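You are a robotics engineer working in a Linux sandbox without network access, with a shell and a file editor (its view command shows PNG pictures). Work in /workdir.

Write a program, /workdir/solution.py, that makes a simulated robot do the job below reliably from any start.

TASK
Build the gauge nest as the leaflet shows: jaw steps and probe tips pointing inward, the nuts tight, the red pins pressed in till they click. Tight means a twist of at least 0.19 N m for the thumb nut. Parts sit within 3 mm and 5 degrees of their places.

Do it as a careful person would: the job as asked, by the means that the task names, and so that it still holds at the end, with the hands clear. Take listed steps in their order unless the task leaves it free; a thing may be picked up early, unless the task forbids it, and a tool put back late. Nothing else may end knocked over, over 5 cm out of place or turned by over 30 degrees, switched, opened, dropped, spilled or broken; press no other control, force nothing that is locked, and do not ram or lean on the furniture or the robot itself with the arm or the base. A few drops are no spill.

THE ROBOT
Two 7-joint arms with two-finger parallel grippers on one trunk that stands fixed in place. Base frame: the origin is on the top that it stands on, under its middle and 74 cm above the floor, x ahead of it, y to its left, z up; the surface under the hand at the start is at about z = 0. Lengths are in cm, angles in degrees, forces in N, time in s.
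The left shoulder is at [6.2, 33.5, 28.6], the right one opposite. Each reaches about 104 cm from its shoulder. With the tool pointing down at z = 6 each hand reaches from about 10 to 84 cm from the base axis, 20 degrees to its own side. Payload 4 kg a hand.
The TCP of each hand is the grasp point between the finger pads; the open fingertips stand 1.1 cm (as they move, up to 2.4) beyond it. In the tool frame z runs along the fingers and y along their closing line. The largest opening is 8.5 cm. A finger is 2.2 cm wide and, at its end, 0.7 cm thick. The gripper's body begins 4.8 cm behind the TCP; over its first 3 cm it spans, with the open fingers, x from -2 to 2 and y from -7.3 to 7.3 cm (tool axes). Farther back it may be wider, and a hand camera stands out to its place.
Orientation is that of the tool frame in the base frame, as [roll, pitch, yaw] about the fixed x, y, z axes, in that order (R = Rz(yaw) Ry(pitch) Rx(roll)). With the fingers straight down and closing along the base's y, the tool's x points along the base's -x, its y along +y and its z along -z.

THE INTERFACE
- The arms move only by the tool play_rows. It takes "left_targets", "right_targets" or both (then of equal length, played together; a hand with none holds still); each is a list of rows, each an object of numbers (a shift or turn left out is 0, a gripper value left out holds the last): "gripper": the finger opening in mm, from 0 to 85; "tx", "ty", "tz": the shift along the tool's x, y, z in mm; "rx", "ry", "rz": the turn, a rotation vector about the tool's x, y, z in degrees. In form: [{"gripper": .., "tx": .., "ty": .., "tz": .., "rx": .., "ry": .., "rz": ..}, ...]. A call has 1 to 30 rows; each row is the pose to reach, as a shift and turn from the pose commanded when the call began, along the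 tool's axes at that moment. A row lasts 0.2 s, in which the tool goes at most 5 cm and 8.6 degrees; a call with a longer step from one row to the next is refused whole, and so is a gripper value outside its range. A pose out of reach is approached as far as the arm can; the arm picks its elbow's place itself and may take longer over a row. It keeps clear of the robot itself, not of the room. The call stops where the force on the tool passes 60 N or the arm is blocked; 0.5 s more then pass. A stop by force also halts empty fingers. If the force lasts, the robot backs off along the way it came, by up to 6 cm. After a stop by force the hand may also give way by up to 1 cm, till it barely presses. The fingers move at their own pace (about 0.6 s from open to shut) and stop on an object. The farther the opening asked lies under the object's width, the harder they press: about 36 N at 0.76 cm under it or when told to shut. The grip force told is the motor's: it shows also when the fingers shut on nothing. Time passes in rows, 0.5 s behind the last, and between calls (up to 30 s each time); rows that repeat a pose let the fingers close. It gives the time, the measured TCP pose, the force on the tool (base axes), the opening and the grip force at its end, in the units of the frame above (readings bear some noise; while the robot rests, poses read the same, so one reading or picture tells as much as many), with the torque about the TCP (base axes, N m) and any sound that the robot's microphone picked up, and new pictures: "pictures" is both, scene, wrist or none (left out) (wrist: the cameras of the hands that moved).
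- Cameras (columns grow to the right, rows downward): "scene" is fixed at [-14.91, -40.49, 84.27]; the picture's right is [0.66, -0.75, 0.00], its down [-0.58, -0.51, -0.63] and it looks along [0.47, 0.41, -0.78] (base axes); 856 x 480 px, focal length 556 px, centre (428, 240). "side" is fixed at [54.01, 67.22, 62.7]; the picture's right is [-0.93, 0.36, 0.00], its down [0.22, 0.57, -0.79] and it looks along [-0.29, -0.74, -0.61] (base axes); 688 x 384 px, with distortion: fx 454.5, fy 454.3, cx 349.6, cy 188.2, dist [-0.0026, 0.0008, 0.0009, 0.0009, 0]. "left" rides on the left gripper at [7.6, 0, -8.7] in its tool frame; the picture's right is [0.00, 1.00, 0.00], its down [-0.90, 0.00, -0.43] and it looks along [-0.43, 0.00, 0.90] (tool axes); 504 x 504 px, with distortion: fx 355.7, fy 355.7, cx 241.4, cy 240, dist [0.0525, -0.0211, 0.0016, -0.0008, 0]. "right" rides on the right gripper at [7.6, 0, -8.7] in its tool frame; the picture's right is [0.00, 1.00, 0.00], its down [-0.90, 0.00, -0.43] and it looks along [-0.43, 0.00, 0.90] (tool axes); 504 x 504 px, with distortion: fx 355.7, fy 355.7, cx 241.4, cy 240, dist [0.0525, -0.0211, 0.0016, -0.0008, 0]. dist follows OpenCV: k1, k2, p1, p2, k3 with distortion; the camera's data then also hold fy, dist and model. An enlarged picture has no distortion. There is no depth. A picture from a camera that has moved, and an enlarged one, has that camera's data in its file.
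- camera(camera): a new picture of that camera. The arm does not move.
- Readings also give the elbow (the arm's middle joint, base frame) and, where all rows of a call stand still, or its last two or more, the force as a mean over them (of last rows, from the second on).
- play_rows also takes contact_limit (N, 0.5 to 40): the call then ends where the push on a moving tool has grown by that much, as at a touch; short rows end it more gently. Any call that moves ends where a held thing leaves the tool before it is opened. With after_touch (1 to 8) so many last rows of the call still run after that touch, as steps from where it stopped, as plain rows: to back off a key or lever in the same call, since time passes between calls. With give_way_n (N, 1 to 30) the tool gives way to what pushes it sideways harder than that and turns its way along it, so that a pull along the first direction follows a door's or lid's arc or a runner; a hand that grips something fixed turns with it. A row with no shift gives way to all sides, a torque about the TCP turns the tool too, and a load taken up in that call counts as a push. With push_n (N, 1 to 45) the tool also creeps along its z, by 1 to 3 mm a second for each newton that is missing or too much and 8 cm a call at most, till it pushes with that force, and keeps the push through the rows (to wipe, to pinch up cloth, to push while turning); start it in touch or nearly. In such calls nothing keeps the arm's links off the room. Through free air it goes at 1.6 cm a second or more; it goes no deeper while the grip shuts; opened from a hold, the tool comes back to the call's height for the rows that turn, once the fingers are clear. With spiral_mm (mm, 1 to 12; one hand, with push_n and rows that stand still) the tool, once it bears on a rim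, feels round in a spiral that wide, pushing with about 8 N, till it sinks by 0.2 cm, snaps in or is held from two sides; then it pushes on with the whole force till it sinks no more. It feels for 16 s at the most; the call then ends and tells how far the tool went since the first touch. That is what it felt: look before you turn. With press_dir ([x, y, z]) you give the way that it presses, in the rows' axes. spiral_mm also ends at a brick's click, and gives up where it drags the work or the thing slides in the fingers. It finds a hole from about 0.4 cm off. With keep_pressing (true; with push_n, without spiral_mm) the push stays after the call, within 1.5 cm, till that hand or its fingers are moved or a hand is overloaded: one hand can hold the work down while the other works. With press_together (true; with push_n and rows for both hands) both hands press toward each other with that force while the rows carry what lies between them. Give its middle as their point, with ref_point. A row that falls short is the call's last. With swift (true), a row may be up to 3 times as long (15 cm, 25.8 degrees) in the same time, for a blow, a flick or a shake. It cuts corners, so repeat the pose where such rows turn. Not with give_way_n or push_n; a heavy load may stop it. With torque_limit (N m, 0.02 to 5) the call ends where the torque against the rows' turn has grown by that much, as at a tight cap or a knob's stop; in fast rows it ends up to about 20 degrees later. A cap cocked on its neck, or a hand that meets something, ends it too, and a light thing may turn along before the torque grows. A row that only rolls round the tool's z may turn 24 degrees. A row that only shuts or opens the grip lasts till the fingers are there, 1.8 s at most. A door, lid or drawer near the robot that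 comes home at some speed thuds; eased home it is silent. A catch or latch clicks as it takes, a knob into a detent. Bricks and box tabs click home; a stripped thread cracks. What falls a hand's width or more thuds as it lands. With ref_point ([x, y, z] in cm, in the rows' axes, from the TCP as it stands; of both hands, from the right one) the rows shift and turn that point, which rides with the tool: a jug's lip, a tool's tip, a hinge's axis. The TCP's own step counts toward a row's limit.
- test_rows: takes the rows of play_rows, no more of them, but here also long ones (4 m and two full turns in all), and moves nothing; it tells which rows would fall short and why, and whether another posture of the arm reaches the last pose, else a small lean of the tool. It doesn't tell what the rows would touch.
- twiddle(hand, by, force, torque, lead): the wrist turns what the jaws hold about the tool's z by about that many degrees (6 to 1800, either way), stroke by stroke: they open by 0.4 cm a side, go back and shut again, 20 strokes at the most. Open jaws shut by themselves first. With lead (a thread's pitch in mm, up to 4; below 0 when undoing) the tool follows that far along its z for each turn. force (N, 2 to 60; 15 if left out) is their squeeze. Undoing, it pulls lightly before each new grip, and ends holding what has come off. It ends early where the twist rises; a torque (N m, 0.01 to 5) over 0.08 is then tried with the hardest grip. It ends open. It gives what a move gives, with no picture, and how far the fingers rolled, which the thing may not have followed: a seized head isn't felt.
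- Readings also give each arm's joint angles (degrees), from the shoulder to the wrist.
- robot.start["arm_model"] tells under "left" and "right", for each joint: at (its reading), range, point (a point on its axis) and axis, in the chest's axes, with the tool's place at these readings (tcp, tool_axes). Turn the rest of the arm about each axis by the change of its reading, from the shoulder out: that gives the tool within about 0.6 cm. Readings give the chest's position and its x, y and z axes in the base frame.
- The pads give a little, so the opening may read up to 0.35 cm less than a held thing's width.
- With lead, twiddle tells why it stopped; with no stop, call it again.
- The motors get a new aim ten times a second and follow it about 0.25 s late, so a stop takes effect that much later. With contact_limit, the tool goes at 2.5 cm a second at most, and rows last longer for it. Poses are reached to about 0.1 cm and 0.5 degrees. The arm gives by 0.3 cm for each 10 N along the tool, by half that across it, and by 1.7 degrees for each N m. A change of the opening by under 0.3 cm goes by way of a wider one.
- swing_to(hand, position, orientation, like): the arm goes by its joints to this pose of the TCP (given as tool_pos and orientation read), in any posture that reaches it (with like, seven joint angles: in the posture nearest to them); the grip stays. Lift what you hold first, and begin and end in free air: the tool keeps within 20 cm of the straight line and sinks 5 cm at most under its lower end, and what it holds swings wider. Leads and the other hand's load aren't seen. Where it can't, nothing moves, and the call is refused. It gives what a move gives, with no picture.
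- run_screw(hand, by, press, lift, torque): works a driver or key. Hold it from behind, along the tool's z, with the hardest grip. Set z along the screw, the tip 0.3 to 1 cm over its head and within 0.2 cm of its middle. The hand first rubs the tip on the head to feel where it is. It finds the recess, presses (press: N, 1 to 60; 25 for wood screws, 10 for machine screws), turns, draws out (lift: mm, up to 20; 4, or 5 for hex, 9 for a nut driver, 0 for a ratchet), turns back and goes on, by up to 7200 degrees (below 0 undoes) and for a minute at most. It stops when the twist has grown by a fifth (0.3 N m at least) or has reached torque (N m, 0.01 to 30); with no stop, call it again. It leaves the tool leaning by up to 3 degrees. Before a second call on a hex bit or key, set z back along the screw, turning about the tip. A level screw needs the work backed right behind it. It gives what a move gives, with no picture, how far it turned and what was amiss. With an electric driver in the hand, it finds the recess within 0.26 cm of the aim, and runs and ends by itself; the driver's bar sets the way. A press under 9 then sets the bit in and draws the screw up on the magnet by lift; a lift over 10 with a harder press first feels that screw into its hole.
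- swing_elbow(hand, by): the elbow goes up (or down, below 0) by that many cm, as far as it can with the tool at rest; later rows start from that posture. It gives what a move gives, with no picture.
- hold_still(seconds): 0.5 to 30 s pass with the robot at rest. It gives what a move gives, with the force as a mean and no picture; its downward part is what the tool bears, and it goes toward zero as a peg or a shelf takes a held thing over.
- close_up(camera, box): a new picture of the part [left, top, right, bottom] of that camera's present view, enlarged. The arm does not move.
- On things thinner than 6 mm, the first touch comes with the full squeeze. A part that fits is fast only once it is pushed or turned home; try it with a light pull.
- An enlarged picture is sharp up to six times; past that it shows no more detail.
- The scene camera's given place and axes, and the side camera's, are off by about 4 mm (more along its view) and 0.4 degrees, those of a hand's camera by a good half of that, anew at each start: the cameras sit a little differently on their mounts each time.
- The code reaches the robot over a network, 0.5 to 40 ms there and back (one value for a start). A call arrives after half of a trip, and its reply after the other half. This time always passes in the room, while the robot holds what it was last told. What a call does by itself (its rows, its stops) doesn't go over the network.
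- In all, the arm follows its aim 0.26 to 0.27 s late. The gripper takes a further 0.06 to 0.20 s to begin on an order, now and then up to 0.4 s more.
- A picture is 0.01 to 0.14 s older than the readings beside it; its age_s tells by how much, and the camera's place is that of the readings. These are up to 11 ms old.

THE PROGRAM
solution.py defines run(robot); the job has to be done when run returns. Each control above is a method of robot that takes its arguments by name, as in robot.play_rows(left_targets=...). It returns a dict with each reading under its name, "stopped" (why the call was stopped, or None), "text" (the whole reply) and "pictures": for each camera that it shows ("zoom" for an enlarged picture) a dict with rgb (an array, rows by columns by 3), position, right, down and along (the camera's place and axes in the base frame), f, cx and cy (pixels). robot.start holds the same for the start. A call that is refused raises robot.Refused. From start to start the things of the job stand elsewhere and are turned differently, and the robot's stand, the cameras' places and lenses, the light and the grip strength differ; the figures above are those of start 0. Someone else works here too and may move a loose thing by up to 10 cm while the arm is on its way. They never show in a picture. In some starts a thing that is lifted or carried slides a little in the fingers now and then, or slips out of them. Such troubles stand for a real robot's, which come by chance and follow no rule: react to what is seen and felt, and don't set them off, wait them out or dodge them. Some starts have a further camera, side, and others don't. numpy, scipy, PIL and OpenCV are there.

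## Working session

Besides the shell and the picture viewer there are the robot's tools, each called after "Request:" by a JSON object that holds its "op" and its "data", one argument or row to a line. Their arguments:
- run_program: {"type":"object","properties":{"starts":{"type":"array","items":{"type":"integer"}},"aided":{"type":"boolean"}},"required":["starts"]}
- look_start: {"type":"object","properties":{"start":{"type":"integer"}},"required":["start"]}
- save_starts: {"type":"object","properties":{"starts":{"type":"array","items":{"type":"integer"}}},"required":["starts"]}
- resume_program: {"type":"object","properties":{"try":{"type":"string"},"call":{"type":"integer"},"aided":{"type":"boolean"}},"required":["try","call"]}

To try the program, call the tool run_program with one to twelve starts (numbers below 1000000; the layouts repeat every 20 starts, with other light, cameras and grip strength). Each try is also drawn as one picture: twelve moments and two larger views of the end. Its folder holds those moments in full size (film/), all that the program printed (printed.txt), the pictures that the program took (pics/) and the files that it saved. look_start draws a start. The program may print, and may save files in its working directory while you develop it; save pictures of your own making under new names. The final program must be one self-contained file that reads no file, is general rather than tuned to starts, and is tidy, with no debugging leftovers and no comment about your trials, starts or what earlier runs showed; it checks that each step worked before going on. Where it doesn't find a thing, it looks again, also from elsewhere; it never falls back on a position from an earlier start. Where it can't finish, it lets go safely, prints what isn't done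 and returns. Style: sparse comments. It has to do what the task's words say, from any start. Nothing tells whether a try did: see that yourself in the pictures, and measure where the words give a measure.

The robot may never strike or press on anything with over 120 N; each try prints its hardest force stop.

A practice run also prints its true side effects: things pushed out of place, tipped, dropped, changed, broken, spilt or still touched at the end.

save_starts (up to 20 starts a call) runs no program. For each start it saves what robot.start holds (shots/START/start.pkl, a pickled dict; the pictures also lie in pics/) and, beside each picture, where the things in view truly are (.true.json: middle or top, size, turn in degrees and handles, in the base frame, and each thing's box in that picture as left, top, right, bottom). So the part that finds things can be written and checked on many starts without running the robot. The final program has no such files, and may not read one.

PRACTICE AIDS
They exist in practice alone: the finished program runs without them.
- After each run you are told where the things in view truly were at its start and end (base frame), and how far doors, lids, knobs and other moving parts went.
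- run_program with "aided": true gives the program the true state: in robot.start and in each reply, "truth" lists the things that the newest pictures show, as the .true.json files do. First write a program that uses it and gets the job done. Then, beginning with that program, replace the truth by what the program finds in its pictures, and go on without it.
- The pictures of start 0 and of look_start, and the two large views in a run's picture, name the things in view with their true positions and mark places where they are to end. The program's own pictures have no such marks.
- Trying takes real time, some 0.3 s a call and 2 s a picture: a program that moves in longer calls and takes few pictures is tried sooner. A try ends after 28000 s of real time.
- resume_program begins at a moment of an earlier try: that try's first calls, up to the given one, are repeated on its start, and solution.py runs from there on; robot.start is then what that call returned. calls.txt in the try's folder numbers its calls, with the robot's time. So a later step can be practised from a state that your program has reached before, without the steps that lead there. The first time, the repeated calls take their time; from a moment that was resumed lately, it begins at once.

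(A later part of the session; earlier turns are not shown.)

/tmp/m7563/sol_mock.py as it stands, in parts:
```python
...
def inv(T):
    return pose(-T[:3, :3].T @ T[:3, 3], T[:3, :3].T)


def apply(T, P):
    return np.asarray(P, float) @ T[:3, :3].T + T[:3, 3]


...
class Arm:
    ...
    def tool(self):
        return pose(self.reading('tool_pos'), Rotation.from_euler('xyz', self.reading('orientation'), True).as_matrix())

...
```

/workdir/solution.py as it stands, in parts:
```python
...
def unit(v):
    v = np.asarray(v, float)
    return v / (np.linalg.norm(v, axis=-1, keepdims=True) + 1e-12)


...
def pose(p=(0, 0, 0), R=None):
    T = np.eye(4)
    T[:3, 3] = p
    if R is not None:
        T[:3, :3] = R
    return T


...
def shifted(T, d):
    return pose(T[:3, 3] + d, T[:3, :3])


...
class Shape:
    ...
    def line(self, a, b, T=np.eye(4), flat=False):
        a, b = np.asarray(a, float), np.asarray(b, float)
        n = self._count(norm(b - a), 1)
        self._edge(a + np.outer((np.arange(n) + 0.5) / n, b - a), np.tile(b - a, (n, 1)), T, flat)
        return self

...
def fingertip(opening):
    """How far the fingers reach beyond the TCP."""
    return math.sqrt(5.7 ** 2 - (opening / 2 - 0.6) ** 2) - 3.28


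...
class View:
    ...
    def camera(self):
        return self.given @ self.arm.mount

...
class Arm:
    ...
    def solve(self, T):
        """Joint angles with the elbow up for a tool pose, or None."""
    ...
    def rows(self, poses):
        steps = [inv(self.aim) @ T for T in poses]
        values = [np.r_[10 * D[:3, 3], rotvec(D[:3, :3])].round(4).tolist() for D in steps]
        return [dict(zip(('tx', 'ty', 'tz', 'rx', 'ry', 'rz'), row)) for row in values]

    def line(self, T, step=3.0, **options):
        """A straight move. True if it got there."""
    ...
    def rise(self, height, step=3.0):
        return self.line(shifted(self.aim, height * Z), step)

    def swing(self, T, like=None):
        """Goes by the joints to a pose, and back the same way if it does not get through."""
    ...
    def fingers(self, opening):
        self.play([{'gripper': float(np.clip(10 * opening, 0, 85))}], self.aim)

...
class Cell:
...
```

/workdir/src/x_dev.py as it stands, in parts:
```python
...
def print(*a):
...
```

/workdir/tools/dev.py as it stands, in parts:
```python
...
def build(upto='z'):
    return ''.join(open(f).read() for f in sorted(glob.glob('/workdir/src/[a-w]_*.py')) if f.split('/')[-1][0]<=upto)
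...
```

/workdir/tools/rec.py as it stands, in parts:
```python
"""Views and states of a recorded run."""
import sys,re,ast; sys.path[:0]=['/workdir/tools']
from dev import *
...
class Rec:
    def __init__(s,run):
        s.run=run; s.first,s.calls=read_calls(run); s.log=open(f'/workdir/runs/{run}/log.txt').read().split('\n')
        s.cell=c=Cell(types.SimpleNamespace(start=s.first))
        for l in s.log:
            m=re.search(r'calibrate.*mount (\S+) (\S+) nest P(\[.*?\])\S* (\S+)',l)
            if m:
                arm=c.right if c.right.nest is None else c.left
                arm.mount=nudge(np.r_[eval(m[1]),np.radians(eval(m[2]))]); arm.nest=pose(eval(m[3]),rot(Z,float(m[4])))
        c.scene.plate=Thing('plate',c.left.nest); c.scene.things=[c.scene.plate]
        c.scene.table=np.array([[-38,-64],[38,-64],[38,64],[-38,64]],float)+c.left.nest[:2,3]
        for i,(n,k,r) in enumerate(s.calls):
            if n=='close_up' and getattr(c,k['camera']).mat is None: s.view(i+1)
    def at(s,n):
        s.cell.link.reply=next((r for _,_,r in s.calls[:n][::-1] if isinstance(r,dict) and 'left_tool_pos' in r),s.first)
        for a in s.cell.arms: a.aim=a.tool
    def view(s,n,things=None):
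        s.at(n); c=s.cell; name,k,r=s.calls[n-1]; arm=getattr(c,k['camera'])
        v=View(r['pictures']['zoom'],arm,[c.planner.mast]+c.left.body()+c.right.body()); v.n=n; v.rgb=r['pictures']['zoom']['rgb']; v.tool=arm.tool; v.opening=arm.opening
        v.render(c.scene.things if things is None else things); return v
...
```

Request:
{"op": "run_program", "data": {
  "starts": [40,201,209,220,255,260,302,303,306,307,312,313]
}}

```text
start 40: the program ran to its end; ended at 1343 s after 434 calls; force stops 0; side effects: none; picture: runs/021_start40/film.png
truly, at the start (base frame, cm): centring cone middle [42.3, -24.6, 2.6], turned 179.0 degrees; stepped jaw middle [10.9, 6.7, 0.9], turned 46.0 degrees; gauge probe middle [35.5, 5.2, 2.0], turned 60.0 degrees; stepped jaw middle [55.8, -16.2, 0.9], turned 33.0 degrees; gauge probe middle [31.9, 16.2, 2.4], turned 153.0 degrees; stepped jaw middle [16.4, -6.5, 0.9], turned -162.0 degrees; gauge probe middle [21.5, 8.4, 2.0], turned 22.0 degrees; thumb nut middle [12.8, 22.4, 0.9], turned 26.0 degrees; locking pin middle [22.6, -2.0, 1.1], turned 176.0 degrees; thumb nut middle [16.8, -15.3, 0.9], turned -75.0 degrees; locking pin middle [38.3, -2.4, 1.5], turned 128.0 degrees; thumb nut middle [12.4, -23.6, 0.9], turned 25.0 degrees; locking pin middle [27.5, -1.8, 1.5], turned 3.0 degrees; leaflet middle [54.5, 12.8, 13.3], turned -94.0 degrees; pin stand middle [35.5, -11.5, 1.3], turned -90.0 degrees; probe rest middle [33.0, 36.5, 1.3], turned -90.0 degrees
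truly, at the end (base frame, cm): centring cone middle [28.0, 13.0, 3.8], turned -164.0 degrees; stepped jaw middle [30.6, 17.7, 2.1], turned 60.0 degrees; gauge probe middle [36.5, 13.0, 3.5], turned 0.0 degrees; stepped jaw middle [22.6, 13.0, 2.1], turned 180.0 degrees; gauge probe middle [23.7, 20.5, 3.5], turned 120.0 degrees; stepped jaw middle [30.7, 8.3, 2.1], turned -60.0 degrees; gauge probe middle [23.7, 5.6, 3.5], turned -120.0 degrees; thumb nut middle [31.2, 7.5, 3.8], turned -33.0 degrees; locking pin middle [21.4, 21.9, 4.3], turned 92.0 degrees; thumb nut middle [31.2, 18.5, 3.8], turned -97.0 degrees; locking pin middle [23.6, 2.8, 4.3], turned 155.0 degrees; thumb nut middle [21.6, 13.0, 3.8], turned -34.0 degrees; locking pin middle [39.1, 14.3, 4.3], turned 33.0 degrees; probe rest middle [33.0, 36.5, 1.3], turned -90.0 degrees
The gauge nest is built.
troubles: {'swing_to was refused: it found no way th': 2}

start 201: the program ran to its end; ended at 1328 s after 483 calls; force stops 0; side effects: none; picture: runs/021_start201/film.png
truly, at the start (base frame, cm): centring cone middle [18.1, -34.1, 2.6], turned -176.0 degrees; stepped jaw middle [43.9, -35.9, 0.9], turned 142.0 degrees; gauge probe middle [31.9, 37.3, 0.8], turned 124.0 degrees; stepped jaw middle [15.6, -9.5, 0.9], turned -136.0 degrees; gauge probe middle [25.5, 27.5, 0.8], turned -31.0 degrees; stepped jaw middle [35.3, -31.8, 0.9], turned 175.0 degrees; gauge probe middle [21.9, 16.6, 0.8], turned -119.0 degrees; thumb nut middle [41.6, -16.6, 0.9], turned 5.0 degrees; locking pin middle [29.7, 10.7, 2.7], turned -84.0 degrees; thumb nut middle [16.9, -20.4, 0.9], turned -118.0 degrees; locking pin middle [50.6, 4.3, 1.1], turned -46.0 degrees; thumb nut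 middle [24.0, -12.5, 0.9], turned 155.0 degrees; locking pin middle [48.0, 8.5, 1.5], turned -103.0 degrees; leaflet middle [62.6, 11.8, 13.3], turned -91.0 degrees; pin stand middle [43.9, -7.3, 1.3], turned -125.0 degrees; probe rest middle [41.0, 33.0, 1.3], turned -87.0 degrees
truly, at the end (base frame, cm): centring cone middle [33.0, 8.0, 3.8], turned -175.0 degrees; stepped jaw middle [35.7, 12.8, 2.1], turned 60.0 degrees; gauge probe middle [31.9, 37.3, 0.8], turned 124.0 degrees; stepped jaw middle [35.7, 3.3, 2.1], turned -60.0 degrees; gauge probe middle [25.5, 27.5, 0.8], turned -31.0 degrees; stepped jaw middle [27.6, 8.0, 2.1], turned -180.0 degrees; gauge probe middle [21.9, 16.6, 0.8], turned -119.0 degrees; thumb nut middle [36.2, 13.6, 3.8], turned 41.0 degrees; locking pin middle [46.1, 21.0, 1.5], turned -58.0 degrees; thumb nut middle [9.9, -34.8, 1.2], turned -24.0 degrees; locking pin middle [50.6, 4.3, 1.1], turned -46.0 degrees; thumb nut middle [36.2, 2.5, 3.8], turned 100.0 degrees; locking pin middle [48.0, -23.0, 1.5], turned -104.0 degrees; probe rest middle [41.0, 33.0, 1.3], turned -87.0 degrees
Stopped: too many steps went wrong
Not done: nut 2, probe 1, probe 2, probe 3, pin 1, pin 2, pin 3
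troubles: {'the nut slipped out': 1, 'no loose nut is to be seen': 4}

start 209: the program ran to its end; ended at 1321 s after 424 calls; force stops 0; side effects: none; picture: runs/021_start209/film.png
truly, at the start (base frame, cm): centring cone middle [48.6, -37.4, 2.6], turned -118.0 degrees; stepped jaw middle [24.0, -13.6, 0.9], turned 95.0 degrees; gauge probe middle [27.4, 24.0, 0.8], turned 60.0 degrees; stepped jaw middle [14.0, 1.6, 0.9], turned 26.0 degrees; gauge probe middle [30.1, 11.6, 0.8], turned 43.0 degrees; stepped jaw middle [2.5, -24.3, 0.9], turned 26.0 degrees; gauge probe middle [42.6, 13.0, 0.8], turned -176.0 degrees; thumb nut middle [17.3, -10.7, 0.9], turned 158.0 degrees; locking pin middle [31.8, -32.7, 1.5], turned -127.0 degrees; thumb nut middle [27.7, -21.7, 0.9], turned -30.0 degrees; locking pin middle [43.6, -9.5, 1.5], turned 15.0 degrees; thumb nut middle [38.9, -16.7, 0.9], turned 12.0 degrees; locking pin middle [37.6, 0.1, 2.7], turned 71.0 degrees; pin stand middle [40.5, -26.5, 1.3], turned -90.0 degrees; leaflet middle [60.3, -5.2, 13.3], turned -84.0 degrees; probe rest middle [38.0, 21.5, 1.3], turned -90.0 degrees
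truly, at the end (base frame, cm): centring cone middle [33.0, -1.9, 3.8], turned -14.0 degrees; stepped jaw middle [27.5, -2.0, 2.1], turned 180.0 degrees; gauge probe middle [41.5, -2.0, 3.5], turned 0.0 degrees; stepped jaw middle [35.7, -6.7, 2.1], turned -60.0 degrees; gauge probe middle [28.7, -9.5, 3.5], turned -120.0 degrees; stepped jaw middle [35.7, 2.7, 2.1], turned 60.0 degrees; gauge probe middle [28.7, 5.4, 3.5], turned 120.0 degrees; thumb nut middle [36.2, 3.6, 3.8], turned 138.0 degrees; locking pin middle [26.4, 6.9, 4.3], turned -156.0 degrees; thumb nut middle [36.2, -7.5, 3.8], turned -12.0 degrees; locking pin middle [28.6, -12.2, 4.3], turned 2.0 degrees; thumb nut middle [26.6, -2.0, 3.8], turned 43.0 degrees; locking pin middle [44.1, -0.7, 4.3], turned 75.0 degrees
The gauge nest is built.
troubles: {}

start 220: the program ran to its end; ended at 1398 s after 484 calls; force stops 0; side effects: none; picture: runs/021_start220/film.png
truly, at the start (base frame, cm): centring cone middle [42.3, -24.6, 2.6], turned 179.0 degrees; stepped jaw middle [10.9, 6.7, 0.9], turned 46.0 degrees; gauge probe middle [35.5, 5.2, 2.0], turned 60.0 degrees; stepped jaw middle [55.8, -16.2, 0.9], turned 33.0 degrees; gauge probe middle [31.9, 16.2, 2.4], turned 153.0 degrees; stepped jaw middle [16.4, -6.5, 0.9], turned -162.0 degrees; gauge probe middle [21.5, 8.4, 2.0], turned 22.0 degrees; thumb nut middle [12.8, 22.4, 0.9], turned 26.0 degrees; locking pin middle [22.6, -2.0, 1.1], turned 176.0 degrees; thumb nut middle [16.8, -15.3, 0.9], turned -75.0 degrees; locking pin middle [38.3, -2.4, 1.5], turned 128.0 degrees; thumb nut middle [12.4, -23.6, 0.9], turned 25.0 degrees; locking pin middle [27.5, -1.8, 1.5], turned 3.0 degrees; leaflet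 middle [54.5, 12.8, 13.3], turned -94.0 degrees; pin stand middle [35.5, -11.5, 1.3], turned -90.0 degrees; probe rest middle [33.0, 36.5, 1.3], turned -90.0 degrees
truly, at the end (base frame, cm): stepped jaw middle [30.7, 8.4, 2.1], turned -60.0 degrees; gauge probe middle [36.5, 13.0, 3.5], turned 0.0 degrees; stepped jaw middle [30.7, 17.7, 2.1], turned 60.0 degrees; gauge probe middle [23.7, 20.5, 3.5], turned 120.0 degrees; stepped jaw middle [22.6, 13.0, 2.1], turned 180.0 degrees; gauge probe middle [23.7, 5.5, 3.5], turned -120.0 degrees; thumb nut middle [31.2, 18.5, 3.8], turned -4.0 degrees; locking pin middle [21.4, 21.9, 4.3], turned 58.0 degrees; thumb nut middle [21.6, 13.0, 3.8], turned -117.0 degrees; locking pin middle [23.6, 2.8, 4.3], turned 150.0 degrees; thumb nut middle [31.2, 7.5, 3.8], turned -17.0 degrees; locking pin middle [39.1, 14.3, 4.3], turned -20.0 degrees; probe rest middle [33.0, 36.5, 1.3], turned -90.0 degrees
The gauge nest is built.
troubles: {'the cone slipped out': 1, 'the nut slipped out': 1, 'no free way for the left arm': 1}

start 255: the program ran to its end; ended at 1386 s after 457 calls; force stops 0; side effects: none; picture: runs/021_start255/film.png
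truly, at the start (base frame, cm): centring cone middle [28.5, -16.5, 2.6], turned -154.0 degrees; stepped jaw middle [9.4, 11.7, 0.9], turned 70.0 degrees; gauge probe middle [28.2, 27.5, 0.8], turned -176.0 degrees; stepped jaw middle [33.6, -27.0, 0.9], turned -158.0 degrees; gauge probe middle [24.3, 14.6, 2.1], turned 118.0 degrees; stepped jaw middle [58.3, -13.1, 0.9], turned 86.0 degrees; gauge probe middle [37.4, 12.4, 2.0], turned 123.0 degrees; thumb nut middle [33.0, -6.7, 0.9], turned -53.0 degrees; locking pin middle [17.7, -13.1, 1.5], turned 142.0 degrees; thumb nut middle [23.2, 1.4, 0.9], turned -49.0 degrees; locking pin middle [41.6, -27.0, 1.5], turned 76.0 degrees; thumb nut middle [48.0, -20.7, 0.9], turned 45.0 degrees; locking pin middle [35.7, -21.1, 1.5], turned 62.0 degrees; leaflet middle [58.4, 13.8, 13.3], turned -97.0 degrees; pin stand middle [40.5, -11.5, 1.3], turned -90.0 degrees; probe rest middle [38.0, 36.5, 1.3], turned -90.0 degrees
truly, at the end (base frame, cm): centring cone middle [33.0, 13.0, 3.8], turned 165.0 degrees; stepped jaw middle [35.7, 17.7, 2.1], turned 60.0 degrees; gauge probe middle [28.7, 5.5, 3.5], turned -120.0 degrees; stepped jaw middle [27.5, 13.0, 2.1], turned 180.0 degrees; gauge probe middle [41.5, 13.0, 3.5], turned 0.0 degrees; stepped jaw middle [35.7, 8.3, 2.1], turned -60.0 degrees; gauge probe middle [28.7, 20.4, 3.5], turned 120.0 degrees; thumb nut middle [36.2, 18.5, 3.8], turned -68.0 degrees; locking pin middle [44.1, 14.3, 4.3], turned -100.0 degrees; thumb nut middle [36.2, 7.5, 3.8], turned -49.0 degrees; locking pin middle [28.6, 2.8, 4.3], turned 141.0 degrees; thumb nut middle [26.6, 13.0, 3.8], turned 13.0 degrees; locking pin middle [26.4, 21.9, 4.3], turned 126.0 degrees; probe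 rest middle [38.0, 36.5, 1.3], turned -90.0 degrees
The gauge nest is built.
troubles: {'the pin slipped out': 1}

start 260: the program ran to its end; ended at 1419 s after 463 calls; force stops 0; side effects: none; picture: runs/021_start260/film.png
truly, at the start (base frame, cm): centring cone middle [42.3, -24.6, 2.6], turned 179.0 degrees; stepped jaw middle [10.9, 6.7, 0.9], turned 46.0 degrees; gauge probe middle [35.5, 5.3, 2.0], turned 60.0 degrees; stepped jaw middle [55.8, -16.2, 0.9], turned 33.0 degrees; gauge probe middle [31.9, 16.2, 2.4], turned 154.0 degrees; stepped jaw middle [16.4, -6.5, 0.9], turned -162.0 degrees; gauge probe middle [21.5, 8.4, 2.0], turned 22.0 degrees; thumb nut middle [12.8, 22.4, 0.9], turned 26.0 degrees; locking pin middle [22.6, -2.0, 1.1], turned 176.0 degrees; thumb nut middle [16.8, -15.3, 0.9], turned -75.0 degrees; locking pin middle [38.3, -2.4, 1.5], turned 128.0 degrees; thumb nut middle [12.4, -23.6, 0.9], turned 26.0 degrees; locking pin middle [27.5, -1.8, 1.5], turned 3.0 degrees; leaflet middle [54.5, 12.8, 13.3], turned -94.0 degrees; pin stand middle [35.5, -11.5, 1.3], turned -90.0 degrees
truly, at the end (base frame, cm): centring cone middle [28.0, 13.1, 3.8], turned -90.0 degrees; stepped jaw middle [30.6, 17.7, 2.1], turned 60.0 degrees; gauge probe middle [23.7, 5.6, 3.5], turned -120.0 degrees; stepped jaw middle [22.6, 13.0, 2.1], turned 180.0 degrees; gauge probe middle [23.7, 20.5, 3.5], turned 120.0 degrees; stepped jaw middle [30.7, 8.4, 2.1], turned -60.0 degrees; gauge probe middle [36.5, 13.0, 3.5], turned 0.0 degrees; thumb nut middle [31.2, 7.5, 3.8], turned -27.0 degrees; locking pin middle [23.6, 2.8, 4.3], turned -176.0 degrees; thumb nut middle [21.6, 13.0, 3.8], turned -113.0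 degrees; locking pin middle [21.4, 21.9, 4.3], turned -171.0 degrees; thumb nut middle [31.2, 18.6, 3.8], turned 8.0 degrees; locking pin middle [39.1, 14.3, 4.3], turned -18.0 degrees; probe rest middle [33.0, 36.5, 1.3], turned -90.0 degrees
The gauge nest is built.
troubles: {'swing_to was refused: it found no way th': 2}

start 302: the program ran to its end; ended at 1367 s after 452 calls; force stops 0; side effects: none; picture: runs/021_start302/film.png
truly, at the start (base frame, cm): centring cone middle [49.3, -29.1, 2.6], turned -177.0 degrees; stepped jaw middle [17.1, -0.6, 0.9], turned -125.0 degrees; gauge probe middle [43.7, 28.3, 1.2], turned 2.0 degrees; stepped jaw middle [24.5, -36.5, 0.9], turned -39.0 degrees; gauge probe middle [30.0, 16.8, 1.4], turned 73.0 degrees; stepped jaw middle [9.9, -25.4, 0.9], turned 94.0 degrees; gauge probe middle [45.3, 8.1, 1.5], turned 59.0 degrees; thumb nut middle [47.0, -15.3, 0.9], turned -46.0 degrees; locking pin middle [31.5, -20.1, 1.5], turned -89.0 degrees; thumb nut middle [33.5, -36.3, 0.9], turned -122.0 degrees; locking pin middle [40.1, 0.5, 2.7], turned -68.0 degrees; thumb nut middle [56.0, -21.8, 0.9], turned -54.0 degrees; locking pin middle [50.5, -0.5, 1.5], turned -138.0 degrees; leaflet middle [60.9, 3.0, 13.3], turned -90.0 degrees; pin stand middle [40.5, -21.5, 1.3], turned -90.0 degrees
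truly, at the end (base frame, cm): centring cone middle [33.0, 3.0, 3.8], turned -176.0 degrees; stepped jaw middle [35.7, 7.7, 2.1], turned 60.0 degrees; gauge probe middle [28.7, -4.4, 3.5], turned -120.0 degrees; stepped jaw middle [35.7, -1.7, 2.1], turned -60.0 degrees; gauge probe middle [41.5, 3.1, 3.5], turned 0.0 degrees; stepped jaw middle [27.6, 3.0, 2.1], turned -180.0 degrees; gauge probe middle [28.7, 10.5, 3.5], turned 120.0 degrees; thumb nut middle [36.2, -2.5, 3.8], turned -38.0 degrees; locking pin middle [28.6, -7.2, 4.3], turned -105.0 degrees; thumb nut middle [36.2, 8.6, 3.8], turned -158.0 degrees; locking pin middle [44.1, 4.3, 4.3], turned -80.0 degrees; thumb nut middle [26.6, 3.0, 3.8], turned -14.0 degrees; locking pin middle [26.4, 12.0, 4.3], turned -74.0 degrees; probe rest middle [37.0, 31.4, 1.3], turned -108.0 degrees
The gauge nest is built.
troubles: {}

start 303: the program ran to its end; ended at 1218 s after 367 calls; force stops 0; side effects: none; picture: runs/021_start303/film.png
truly, at the start (base frame, cm): centring cone middle [25.9, -39.0, 2.6], turned 93.0 degrees; stepped jaw middle [46.2, -27.8, 0.9], turned -39.0 degrees; gauge probe middle [28.8, 37.1, 0.8], turned -90.0 degrees; stepped jaw middle [22.9, -19.7, 0.9], turned -163.0 degrees; gauge probe middle [44.6, -1.8, 1.1], turned 169.0 degrees; stepped jaw middle [46.9, -13.6, 0.9], turned 104.0 degrees; gauge probe middle [45.3, 38.5, 1.4], turned -156.0 degrees; thumb nut middle [21.2, -4.3, 0.9], turned -32.0 degrees; locking pin middle [17.0, 0.9, 1.5], turned 171.0 degrees; thumb nut middle [14.7, -14.4, 0.9], turned 17.0 degrees; locking pin middle [26.8, 12.6, 2.7], turned -130.0 degrees; thumb nut middle [13.7, -30.9, 0.9], turned 176.0 degrees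; locking pin middle [19.7, 5.5, 1.5], turned 55.0 degrees; leaflet middle [61.5, 11.9, 13.3], turned -89.0 degrees; pin stand middle [40.5, -16.5, 1.3], turned -90.0 degrees; probe rest middle [38.7, 33.3, 1.3], turned -93.0 degrees
truly, at the end (base frame, cm): centring cone middle [33.0, 8.0, 3.8], turned 85.0 degrees; stepped jaw middle [27.6, 8.0, 2.1], turned 180.0 degrees; gauge probe middle [41.6, 8.0, 3.5], turned 0.0 degrees; stepped jaw middle [35.7, 3.4, 2.1], turned -60.0 degrees; gauge probe middle [28.8, 15.4, 3.5], turned 120.0 degrees; stepped jaw middle [35.7, 12.7, 2.1], turned 60.0 degrees; gauge probe middle [28.7, 0.6, 3.5], turned -120.0 degrees; thumb nut middle [36.2, 2.5, 3.8], turned -88.0 degrees; locking pin middle [28.6, -2.2, 4.3], turned 135.0 degrees; thumb nut middle [26.6, 8.0, 3.8], turned -8.0 degrees; locking pin middle [26.4, 16.9, 4.3], turned -142.0 degrees; thumb nut middle [36.2, 13.6, 3.8], turned 162.0 degrees; locking pin middle [44.1, 9.3, 4.3], turned -4.0 degrees; probe rest middle [38.7, 33.3, 1.3], turned -93.0 degrees
The gauge nest is built.
troubles: {}

start 306: the program ran to its end; ended at 1299 s after 393 calls; force stops 0; side effects: none; picture: runs/021_start306/film.png
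truly, at the start (base frame, cm): centring cone middle [34.6, -40.4, 2.6], turned -83.0 degrees; stepped jaw middle [49.3, -18.7, 0.9], turned -41.0 degrees; gauge probe middle [40.3, 1.2, 2.0], turned -95.0 degrees; stepped jaw middle [33.0, -13.6, 0.9], turned -33.0 degrees; gauge probe middle [43.8, 13.4, 1.8], turned -155.0 degrees; stepped jaw middle [12.8, -21.6, 0.9], turned 83.0 degrees; gauge probe middle [47.7, 28.4, 0.8], turned -88.0 degrees; thumb nut middle [10.6, -7.5, 0.9], turned 178.0 degrees; locking pin middle [32.4, -17.3, 1.1], turned 93.0 degrees; thumb nut middle [20.2, -6.6, 0.9], turned 111.0 degrees; locking pin middle [36.1, -22.7, 1.5], turned 76.0 degrees; thumb nut middle [40.7, -3.9, 0.9], turned 110.0 degrees; locking pin middle [23.6, 1.0, 2.7], turned -50.0 degrees; leaflet middle [62.4, 10.9, 13.3], turned -90.0 degrees; pin stand middle [40.5, -16.5, 1.3], turned -90.0 degrees; probe rest middle [38.0, 31.5, 1.3], turned -90.0 degrees
truly, at the end (base frame, cm): centring cone middle [33.0, 8.0, 3.8], turned -93.0 degrees; stepped jaw middle [27.6, 8.0, 2.1], turned 180.0 degrees; gauge probe middle [28.7, 15.5, 3.5], turned 120.0 degrees; stepped jaw middle [35.7, 3.4, 2.1], turned -60.0 degrees; gauge probe middle [28.7, 0.6, 3.5], turned -120.0 degrees; stepped jaw middle [35.7, 12.8, 2.1], turned 60.0 degrees; gauge probe middle [41.6, 8.0, 3.5], turned 0.0 degrees; thumb nut middle [26.6, 8.0, 3.8], turned 160.0 degrees; locking pin middle [44.0, 9.3, 4.3], turned -5.0 degrees; thumb nut middle [36.2, 2.5, 3.8], turned 56.0 degrees; locking pin middle [26.4, 17.0, 4.3], turned 88.0 degrees; thumb nut middle [36.2, 13.6, 3.8], turned 65.0 degrees; locking pin middle [28.6, -2.2, 4.3], turned -61.0 degrees; probe rest middle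 [38.0, 31.5, 1.3], turned -90.0 degrees
The gauge nest is built.
troubles: {}

start 307: the program ran to its end; ended at 1206 s after 377 calls; force stops 0; side effects: none; picture: runs/021_start307/film.png
truly, at the start (base frame, cm): centring cone middle [27.3, -12.4, 2.6], turned -83.0 degrees; stepped jaw middle [52.3, -11.4, 0.9], turned -160.0 degrees; gauge probe middle [18.2, 17.9, 1.2], turned -18.0 degrees; stepped jaw middle [9.7, -3.7, 0.9], turned 82.0 degrees; gauge probe middle [25.4, 35.0, 0.8], turned 171.0 degrees; stepped jaw middle [19.9, 1.3, 0.9], turned -12.0 degrees; gauge probe middle [39.2, 32.1, 0.8], turned 125.0 degrees; thumb nut middle [40.3, 5.4, 0.9], turned 24.0 degrees; locking pin middle [26.7, 1.4, 1.5], turned -126.0 degrees; thumb nut middle [53.0, -23.1, 0.9], turned 43.0 degrees; locking pin middle [44.5, -3.2, 1.5], turned -164.0 degrees; thumb nut middle [37.8, -22.8, 0.9], turned -158.0 degrees; locking pin middle [22.9, 7.7, 1.5], turned -123.0 degrees; pin stand middle [40.5, -6.5, 1.3], turned -90.0 degrees; leaflet middle [59.2, 14.4, 13.3], turned -85.0 degrees; probe rest middle [38.0, 41.5, 1.3], turned -90.0 degrees
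truly, at the end (base frame, cm): centring cone middle [33.0, 18.1, 3.8], turned -33.0 degrees; stepped jaw middle [27.6, 18.0, 2.1], turned 180.0 degrees; gauge probe middle [41.5, 18.0, 3.5], turned 0.0 degrees; stepped jaw middle [35.7, 22.7, 2.1], turned 60.0 degrees; gauge probe middle [28.7, 25.4, 3.5], turned 120.0 degrees; stepped jaw middle [35.7, 13.3, 2.1], turned -60.0 degrees; gauge probe middle [28.7, 10.6, 3.5], turned -120.0 degrees; thumb nut middle [26.6, 18.0, 3.8], turned 30.0 degrees; locking pin middle [44.0, 19.3, 4.3], turned -113.0 degrees; thumb nut middle [36.2, 23.6, 3.8], turned 32.0 degrees; locking pin middle [26.4, 26.9, 4.3], turned -165.0 degrees; thumb nut middle [36.2, 12.5, 3.8], turned 172.0 degrees; locking pin middle [28.6, 7.8, 4.3], turned -129.0 degrees; probe rest middle [38.0, 41.5, 1.3], turned -90.0 degrees; steel ring middle [-3.7, -60.4, 37.5], turned -110.0 degrees
The gauge nest is built.
troubles: {}

start 312: the program ran to its end; ended at 1265 s after 398 calls; force stops 0; side effects: none; picture: runs/021_start312/film.png
truly, at the start (base frame, cm): centring cone middle [20.7, -24.0, 2.6], turned -164.0 degrees; stepped jaw middle [27.8, -12.0, 0.9], turned 135.0 degrees; gauge probe middle [14.8, 23.2, 0.8], turned -63.0 degrees; stepped jaw middle [29.4, -21.9, 0.9], turned -128.0 degrees; gauge probe middle [32.9, 4.2, 2.0], turned 45.0 degrees; stepped jaw middle [12.6, -16.1, 0.9], turned 165.0 degrees; gauge probe middle [30.8, 29.4, 0.8], turned -29.0 degrees; thumb nut middle [17.0, 4.6, 0.9], turned -23.0 degrees; locking pin middle [11.2, 1.3, 1.5], turned -26.0 degrees; thumb nut middle [40.1, 18.4, 0.9], turned 10.0 degrees; locking pin middle [16.8, -0.1, 1.5], turned 88.0 degrees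; thumb nut middle [40.8, -1.1, 0.9], turned -94.0 degrees; locking pin middle [15.8, 9.9, 1.5], turned -82.0 degrees; leaflet middle [56.7, 18.3, 13.3], turned -91.0 degrees; pin stand middle [35.5, -11.5, 1.3], turned -90.0 degrees; probe rest middle [33.0, 39.0, 1.3], turned -56.0 degrees
truly, at the end (base frame, cm): centring cone middle [28.0, 13.0, 3.8], turned -152.0 degrees; stepped jaw middle [30.7, 17.6, 2.1], turned 60.0 degrees; gauge probe middle [23.8, 20.4, 3.5], turned 120.0 degrees; stepped jaw middle [22.5, 13.0, 2.1], turned -180.0 degrees; gauge probe middle [36.6, 13.0, 3.5], turned 0.0 degrees; stepped jaw middle [30.7, 8.3, 2.1], turned -60.0 degrees; gauge probe middle [23.7, 5.6, 3.5], turned -120.0 degrees; thumb nut middle [21.6, 13.0, 3.8], turned -62.0 degrees; locking pin middle [39.0, 14.3, 4.3], turned -27.0 degrees; thumb nut middle [31.2, 18.6, 3.8], turned -3.0 degrees; locking pin middle [23.6, 2.8, 4.3], turned 78.0 degrees; thumb nut middle [31.2, 7.5, 3.8], turned -124.0 degrees; locking pin middle [21.4, 22.0, 4.3], turned -80.0 degrees; probe rest middle [33.0, 39.0, 1.3], turned -56.0 degrees
The gauge nest is built.
troubles: {}

start 313: the program ran to its end; ended at 1365 s after 402 calls; force stops 0; side effects: none; picture: runs/021_start313/film.png
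truly, at the start (base frame, cm): centring cone middle [25.3, -16.5, 2.6], turned 79.0 degrees; stepped jaw middle [47.2, 11.1, 0.9], turned 150.0 degrees; gauge probe middle [30.3, 15.0, 2.0], turned -5.0 degrees; stepped jaw middle [51.4, -14.4, 0.9], turned -114.0 degrees; gauge probe middle [26.7, 44.6, 0.8], turned -32.0 degrees; stepped jaw middle [13.1, -7.8, 0.9], turned 10.0 degrees; gauge probe middle [45.2, 13.7, 1.5], turned -132.0 degrees; thumb nut middle [34.7, -13.2, 0.9], turned -95.0 degrees; locking pin middle [20.6, 5.3, 1.5], turned 120.0 degrees; thumb nut middle [35.4, -0.8, 0.9], turned -95.0 degrees; locking pin middle [27.4, -24.3, 1.5], turned 53.0 degrees; thumb nut middle [16.6, -21.2, 0.9], turned -45.0 degrees; locking pin middle [19.2, -5.6, 1.5], turned 38.0 degrees; leaflet middle [62.1, 18.4, 13.3], turned -91.0 degrees; probe rest middle [38.0, 41.5, 1.3], turned -90.0 degrees; pin stand middle [40.5, -6.5, 1.3], turned -90.0 degrees
truly, at the end (base frame, cm): centring cone middle [33.0, 18.0, 3.8], turned 43.0 degrees; stepped jaw middle [35.7, 22.6, 2.1], turned 60.0 degrees; gauge probe middle [41.5, 18.0, 3.5], turned 0.0 degrees; stepped jaw middle [27.6, 18.0, 2.1], turned -180.0 degrees; gauge probe middle [28.8, 10.6, 3.5], turned -120.0 degrees; stepped jaw middle [35.7, 13.3, 2.1], turned -60.0 degrees; gauge probe middle [28.7, 25.5, 3.5], turned 120.0 degrees; thumb nut middle [26.6, 18.0, 3.8], turned -123.0 degrees; locking pin middle [28.6, 7.8, 4.3], turned 146.0 degrees; thumb nut middle [36.2, 23.6, 3.8], turned -71.0 degrees; locking pin middle [44.0, 19.3, 4.3], turned 92.0 degrees; thumb nut middle [36.2, 12.5, 3.8], turned -87.0 degrees; locking pin middle [26.4, 26.9, 4.3], turned 21.0 degrees; probe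 rest middle [38.0, 41.5, 1.3], turned -90.0 degrees
The gauge nest is built.
troubles: {}
```

```bash
cd /workdir; grep -n "TROUBLE" runs/021_start201/log.txt | cut -c1-150; n=$(grep -n "slipped" runs/021_start201/log.txt | head -1 | cut -d: -f1); sed -n "$((n-22)),$((n+45))p" runs/021_start201/log.txt | cut -c1-190
```

```text
325: 375.4 #174       !! TROUBLE the nut slipped out
603: 949.4 #304   !! TROUBLE no loose nut is to be seen
758:1067.8 #364   !! TROUBLE no loose nut is to be seen
911:1195.8 #425   !! TROUBLE no loose nut is to be seen
1060:1323.3 #482   !! TROUBLE no loose nut is to be seen
 349.5 #161 move nut[16.84,-20.35,0.86]s0.82 [nut0 nut1 nut2] G(left P[16.84,-20.35,3.04]y76t0 w2.42 o3.9)
 349.5 #161   go left P[16.84,-20.35,15.04]y76t0
 349.5 #161     go right P[34.0,-38.0,46.0]y-100t10
 355.8 #162       . swing_to right   [33.99,-38.02,46.05] F [0.7,0.5,0.1] w 8.51 
 361.6 #163     . swing_to left   [16.73,-20.35,14.97] F [0.4,-0.7,-0.3] w 2.58 
 362.7 #164   . play_rows left 1  [16.87,-20.32,15.02] F [0.4,0.1,-0.3] w 6.09 
 362.7 #165   look left V165 f363
 362.7 #166   look left V166 f1795
 362.7 #166   <- examine nut[16.83,-20.35,0.86]s0.84 True  cpu1.0
 362.7 #166   <- grasp nut[16.83,-20.35,0.86]s0.84 G(left P[16.83,-20.35,3.04]y82t0 w2.42 o3.9)  cpu1.4
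 362.7 #166   pick nut[16.83,-20.35,0.86]s0.84 G(left P[16.83,-20.35,3.04]y82t0 w2.42 o3.9)
 367.8 #167     . play_rows left 1  [16.86,-20.31,15.02] F [0.2,-0.6,0.2] w 3.96 
 369.1 #168     . play_rows left 4  [16.86,-20.41,5.26] F [0.4,-0.5,-0.6] w 3.96 
 369.1 #169     look left V169 f1516
 371.0 #170     . play_rows left 5 {'contact_limit': 6} [16.79,-20.39,3.02] F [0.7,-0.3,-0.3] w 3.96 
 372.1 #171     . play_rows left 1  [16.79,-20.39,3.01] F [-0.8,0.0,0.3] w 2.4 
 373.3 #172     . play_rows left 3 {'contact_limit': 14} [16.78,-20.32,4.55] F [0.9,-0.5,-0.8] w 2.4 
 374.2 #173     . play_rows left 2  [16.81,-20.41,10.02] F [-0.9,-0.3,1.4] w 2.4 
 374.2 #173   <- pick True  cpu0.4
 374.2 #173   deliver left [nut0 nut1 nut2]
 374.2 #173     go left P[36.17,2.44,8.52]y141t0
 375.4 #174       . swing_to left   [18.58,-19.48,9.83] F [1.3,-1.0,0.1] w 0.0 stopped (left hand): the held thing left the tool; the commanded pose is now the measured one
 375.4 #174       !! TROUBLE the nut slipped out
 375.4 #174 PRINT Trying again: the nut slipped out
 376.5 #175 . play_rows left 1  [18.28,-19.54,9.83] F [-1.2,0.3,-0.2] w 0.78 
 377.3 #176 . play_rows left 1  [18.24,-19.48,10.93] F [0.0,0.0,-0.6] w 0.78 
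 377.3 #176 search nut [[18.58,-19.48,9.83] [18.58,-19.48,9.83] [32.99,8.02,2.15]]
 377.3 #176   visit [18.58,-19.48,0.0] 26
 377.3 #176     go left P[18.13,-19.59,15.19]y103t12
 378.8 #177       . swing_to left   [18.16,-19.57,15.23] F [0.2,0.1,-0.2] w 0.78 
 380.1 #178     . play_rows left 1  [18.17,-19.58,15.18] F [-0.1,-0.4,0.4] w 8.49 
 380.1 #178   <- visit left  cpu0.0
 380.1 #179   look left V179 f363
 380.1 #179   visit [18.58,-19.48,0.0] 26
 380.1 #179     go left P[21.21,-18.85,14.95]y103t24
 382.8 #180       . swing_to left   [21.2,-18.86,14.98] F [0.9,-0.2,-0.8] w 8.49 
 382.8 #180   <- visit left  cpu0.0
 382.8 #181   look left V181 f363
 382.8 #181   visit [32.99,8.02,0.0] 26
 382.8 #181     go left P[32.67,7.68,15.19]y137t12
 386.3 #182       . swing_to left   [32.69,7.76,15.22] F [-0.2,0.7,0.3] w 8.49 
 386.3 #182   <- visit left  cpu0.1
 386.3 #183   look left V183 f363
 386.3 #183   <- height_in_seat nut[36.19,13.57,3.86]s0.00 None  cpu0.0
 386.3 #183   <- height_in_seat nut[26.58,8.02,3.86]s0.00 None  cpu0.0
 386.3 #183   <- height_in_seat nut[36.19,2.46,3.86]s0.00 None  cpu0.0
 386.3 #183 <- search False  cpu3.6
 386.3 #183 <- grasp nut[23.96,-12.45,0.86]s0.85 G(right P[24.35,-12.24,3.24]y-62t12 w2.42 o3.9)  cpu1.7
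 386.3 #183 move nut[23.96,-12.45,0.86]s0.85 [nut0 nut1 nut2] G(right P[24.35,-12.24,3.24]y-62t12 w2.42 o3.9)
 386.3 #183   go right P[25.45,-11.66,15.11]y-62t12
 386.3 #183     go left P[32.0,53.0,34.0]y-112t10
 393.4 #184       . swing_to left   [31.99,53.03,33.99] F [-0.2,0.3,0.0] w 8.49 
 396.5 #185     . swing_to right   [25.4,-11.69,15.12] F [-1.1,0.5,-0.4] w 8.51 
 396.5 #186   look right V186 f363
 396.5 #187   look right V187 f1795
 396.5 #187   <- examine nut[23.98,-12.46,0.86]s0.86 True  cpu0.7
 396.5 #187   <- grasp nut[23.98,-12.46,0.86]s0.86 G(right P[24.38,-12.31,3.24]y-69t12 w2.42 o3.9)  cpu1.2
 396.5 #187   pick nut[23.98,-12.46,0.86]s0.86 G(right P[24.38,-12.31,3.24]y-69t12 w2.42 o3.9)
 400.4 #188     . play_rows right 1  [25.43,-11.69,15.12] F [0.2,0.7,0.3] w 3.96 
 401.7 #189     . play_rows right 4  [24.33,-12.35,5.49] F [0.5,-0.8,0.5] w 3.96 
 401.7 #190     look right V190 f1509
 403.6 #191     . play_rows right 5 {'contact_limit': 6} [24.37,-12.34,3.26] F [-0.4,-0.6,0.1] w 3.96 
 404.7 #192     . play_rows right 1  [24.37,-12.34,3.24] F [-0.2,0.8,0.8] w 2.48 
 405.9 #193     . play_rows right 3 {'contact_limit': 14} [24.4,-12.31,4.72] F [-0.3,-0.6,-0.7] w 2.48 
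 406.8 #194     . play_rows right 2  [24.39,-12.3,10.24] F [-0.2,-0.1,0.4] w 2.48 
 406.8 #194   <- pick True  cpu0.3
 406.8 #194   deliver right [nut0 nut1 nut2]
 406.8 #194     go right P[36.58,2.41,8.76]y-99t12
```

View /workdir/runs/021_start201/film.png

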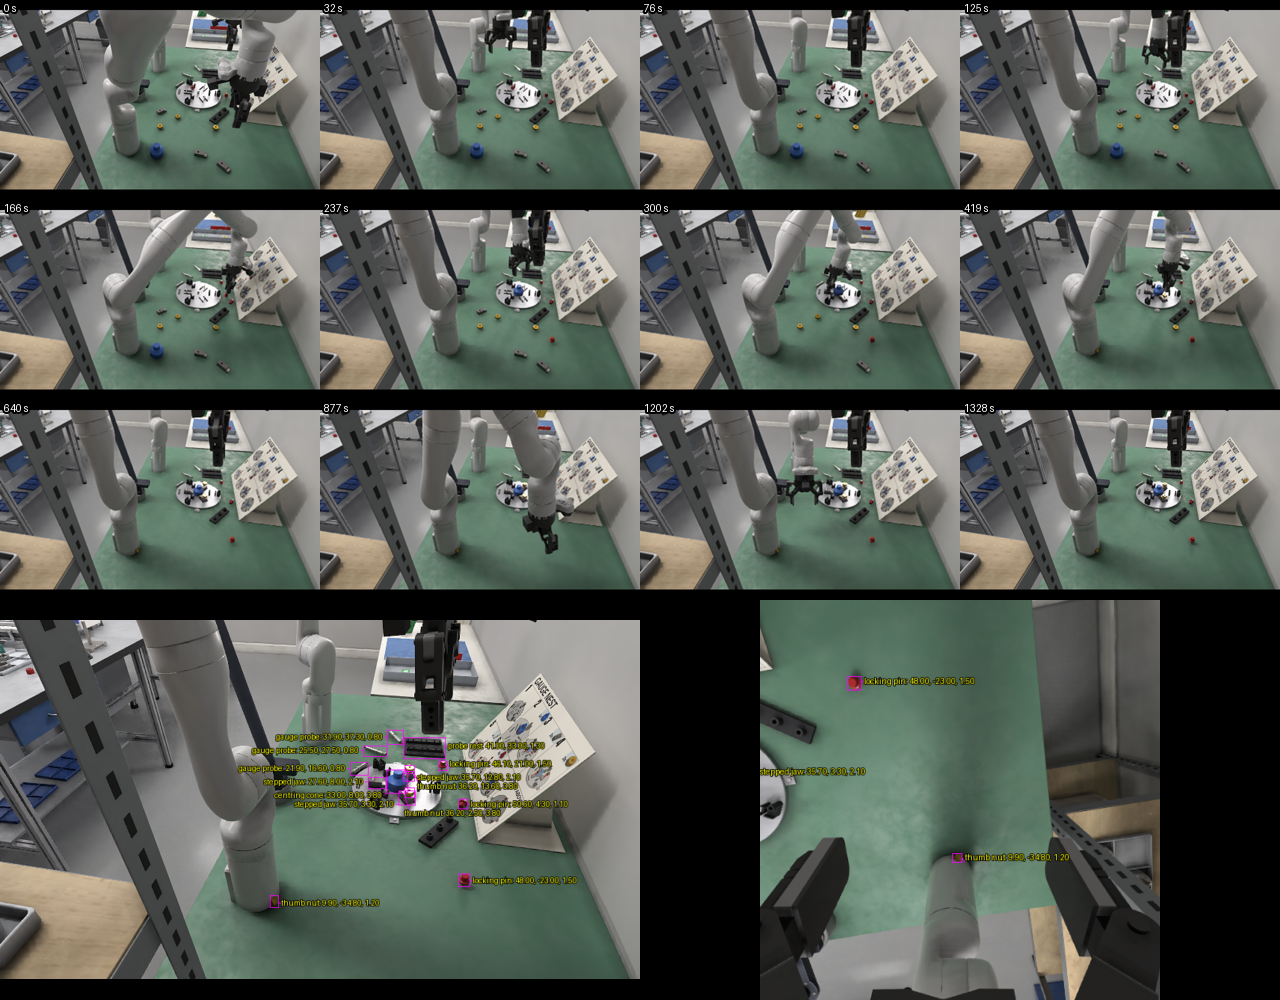

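```bash
cd /workdir; export OMP_NUM_THREADS=1 OPENBLAS_NUM_THREADS=1; cat > /tmp/a.py <<'E'
import sys; sys.path[:0]=['/workdir/tools']
from rec import *
R=Rec('021_start201'); P=np.array([9.9,-34.8,1.2]); out=[]
for i,(n,k,r) in enumerate(R.calls):
    if n=='close_up' and 176<i<430:
        R.at(i+1); arm=getattr(R.cell,k['camera']); C=arm.tool@arm.lens@arm.mount; q=apply(inv(C),P); p=r['pictures']['zoom']
        uv=q[:2]/q[2]*p['f']+[p['cx'],p['cy']]
        if q[2]>0 and (uv>30).all() and (uv<474).all():
            h=int(5*p['f']/q[2]); im=cv2.getRectSubPix(p['rgb'],(2*h,2*h),tuple(map(float,uv))); im=cv2.resize(im,(250,250),interpolation=cv2.INTER_CUBIC)
            cv2.putText(im,f'{i+1} {k["camera"][0]} {np.round(C[:3,3]).astype(int).tolist()}',(3,14),0,.45,(255,255,0),1); out.append((q[2],im))
out.sort(key=lambda o:o[0]); ims=[o[1] for o in out[:10]]; print(len(out))
ims+= [np.zeros_like(ims[0])]*(10-len(ims))
cv2.imwrite('/workdir/v/n201.png',np.vstack([np.hstack(ims[:5]),np.hstack(ims[5:])])[...,::-1])
E
python /tmp/a.py; grep -h -B3 -A6 "REFUSED" runs/021_start40/log.txt | cut -c1-330 | head -24
```

```text
10
1244.2 #375   deliver left [pin1 pin2]
1244.2 #375     go left P[24.66,-15.12,5.53]y161t61
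1248.9 #376       . swing_to left   [14.81,-13.59,17.56] F [-0.2,0.6,-0.3] w 2.17 
1248.9 #377       REFUSED swing_to it found no way there; nothing moved
1248.9 #377       !! TROUBLE swing_to was refused: it found no way there; nothing moved
1248.9 #377     go left P[15.13,-13.36,5.53]y146t61
1248.9 #378       REFUSED swing_to it found no way there; nothing moved
1248.9 #378       !! TROUBLE swing_to was refused: it found no way there; nothing moved
1248.9 #378     go left P[15.96,-14.63,5.53]y101t61
1259.5 #379       . swing_to left   [15.95,-14.64,5.53] F [0.3,0.2,0.4] w 2.17 
1259.5 #380       look left V380 f1105
1259.5 #380     <- measure_hold left True hold [-1.264,-0.002,2.97] z[0.874,0.0,-0.485] x[0.477,0.184,0.86] s0.76 cpu1.4
1259.5 #380     set_down left P[15.95,-14.64,2.55]y101t61
```

View /workdir/v/n201.png

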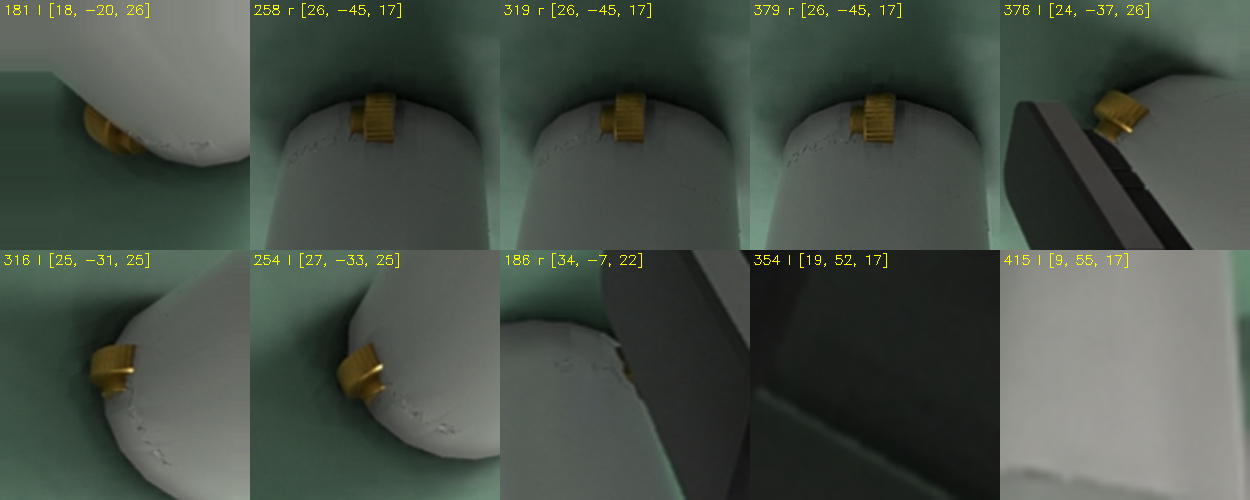

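```bash
cd /workdir; export OMP_NUM_THREADS=1 OPENBLAS_NUM_THREADS=1; cat tools/resume.py | head -50; sed -n 300,306p runs/021_start201/calls.txt | cut -c1-120
python - <<'E'
import sys; sys.path[:0]=['tools']
from dev import build
src=build()+'''

def run(robot):
    c=Cell(robot); a=c.right
    for arm in c.arms: arm.rise(max(0,25-arm.aim[2,3]))
    c.left.swing(c.left.home); a.swing(a.home)
    P=np.array([9.9,-34.8,1.2]); out=unit((P-a.shoulder)*[1,1,0]); tang=np.cross(Z,out)
    def tail(r): return ' | '.join(l for l in r['text'].split('\\n') if not l.startswith(('t:','left_','right_','chest','picture','left joints','right joints')))[:500]
    a.fingers(3.2)
    for tilt,k in ((47,1),(56,1),(47,-1),(38,1)):
        z=-(Z*math.cos(math.radians(tilt))+out*math.sin(math.radians(tilt))); y=k*tang; x=np.cross(y,z)
        tool=pose(P-z*fingertip(1.7),np.c_[x,y,z]); hov=shifted(tool,-7*z+2*Z)
        print(tilt,k,'camera up' if x[2]>0 else 'camera down', a.solve(tool), a.solve(hov))
        if a.solve(hov) is None: continue
        try: a.swing(hov)
        except Trouble as e: print(e); continue
        poses=[shifted(tool,(-7*z+2*Z)*f) for f in np.linspace(.9,0,10)]
        r=robot.test_rows(right_targets=a.rows(poses)); print('TEST',tail(r))
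        a.line(shifted(tool,-3*z+.5*Z),1,contact_limit=4); a.line(tool,.3,contact_limit=4)
        print('left over',apply(inv(tool),a.tool[:3,3]).round(2),tail(c.link.reply))
        robot.camera(camera='right')
        a.line(hov,1); a.swing(a.home)
'''
open('solution.py','w').write(src)
E
```

```text
"""Builds a solution.py that picks up a partly built nest. usage: resume.py 'python code run with cell'"""
import sys; sys.path[:0]=['/workdir/tools']
from dev import build
src=build()+open('/workdir/src/x_dev.py').read()+'''

def _survey(cell):
    sc = cell.scene
    def setup(plate, leaflet, yaw, seats, stage):
        sc.plate = Thing('plate', pose([*plate, 0]))
        sc.leaflet = Thing('leaflet', pose([*leaflet, 0], rot(Z, yaw)) @ pose([0, -9.65, 0]))
        sc.table = np.array([[-38, -64], [38, -64], [38, 64], [-38, 64]], float) + plate
        sc.things = [sc.plate, sc.leaflet]
        for seat in seats:
            t = Thing(seat.kind, sc.plate.T @ seat_pose(seat)); t.seat, t.fast = seat, True
            sc.things.append(t)
        for arm in cell.arms:
            if arm.opening < 8: arm.fingers(8.5)
        views = []
        for arm in cell.arms:
            views += cell.calibrate(arm, [])
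        for v in views: sc.update(v)
        cell.stage = stage
'''+''.join('    '+l+'\n' for l in sys.argv[1].split('\n'))+'''
Cell.survey = _survey
'''
open('/workdir/solution.py','w').write(src); compile(src,'s','exec')
300 945.3 s close_up
301 947.1 s swing_to
302 947.1 s close_up
303 949.4 s swing_to
304 949.4 s close_up
305 954.5 s swing_to
306 954.5 s close_up
```

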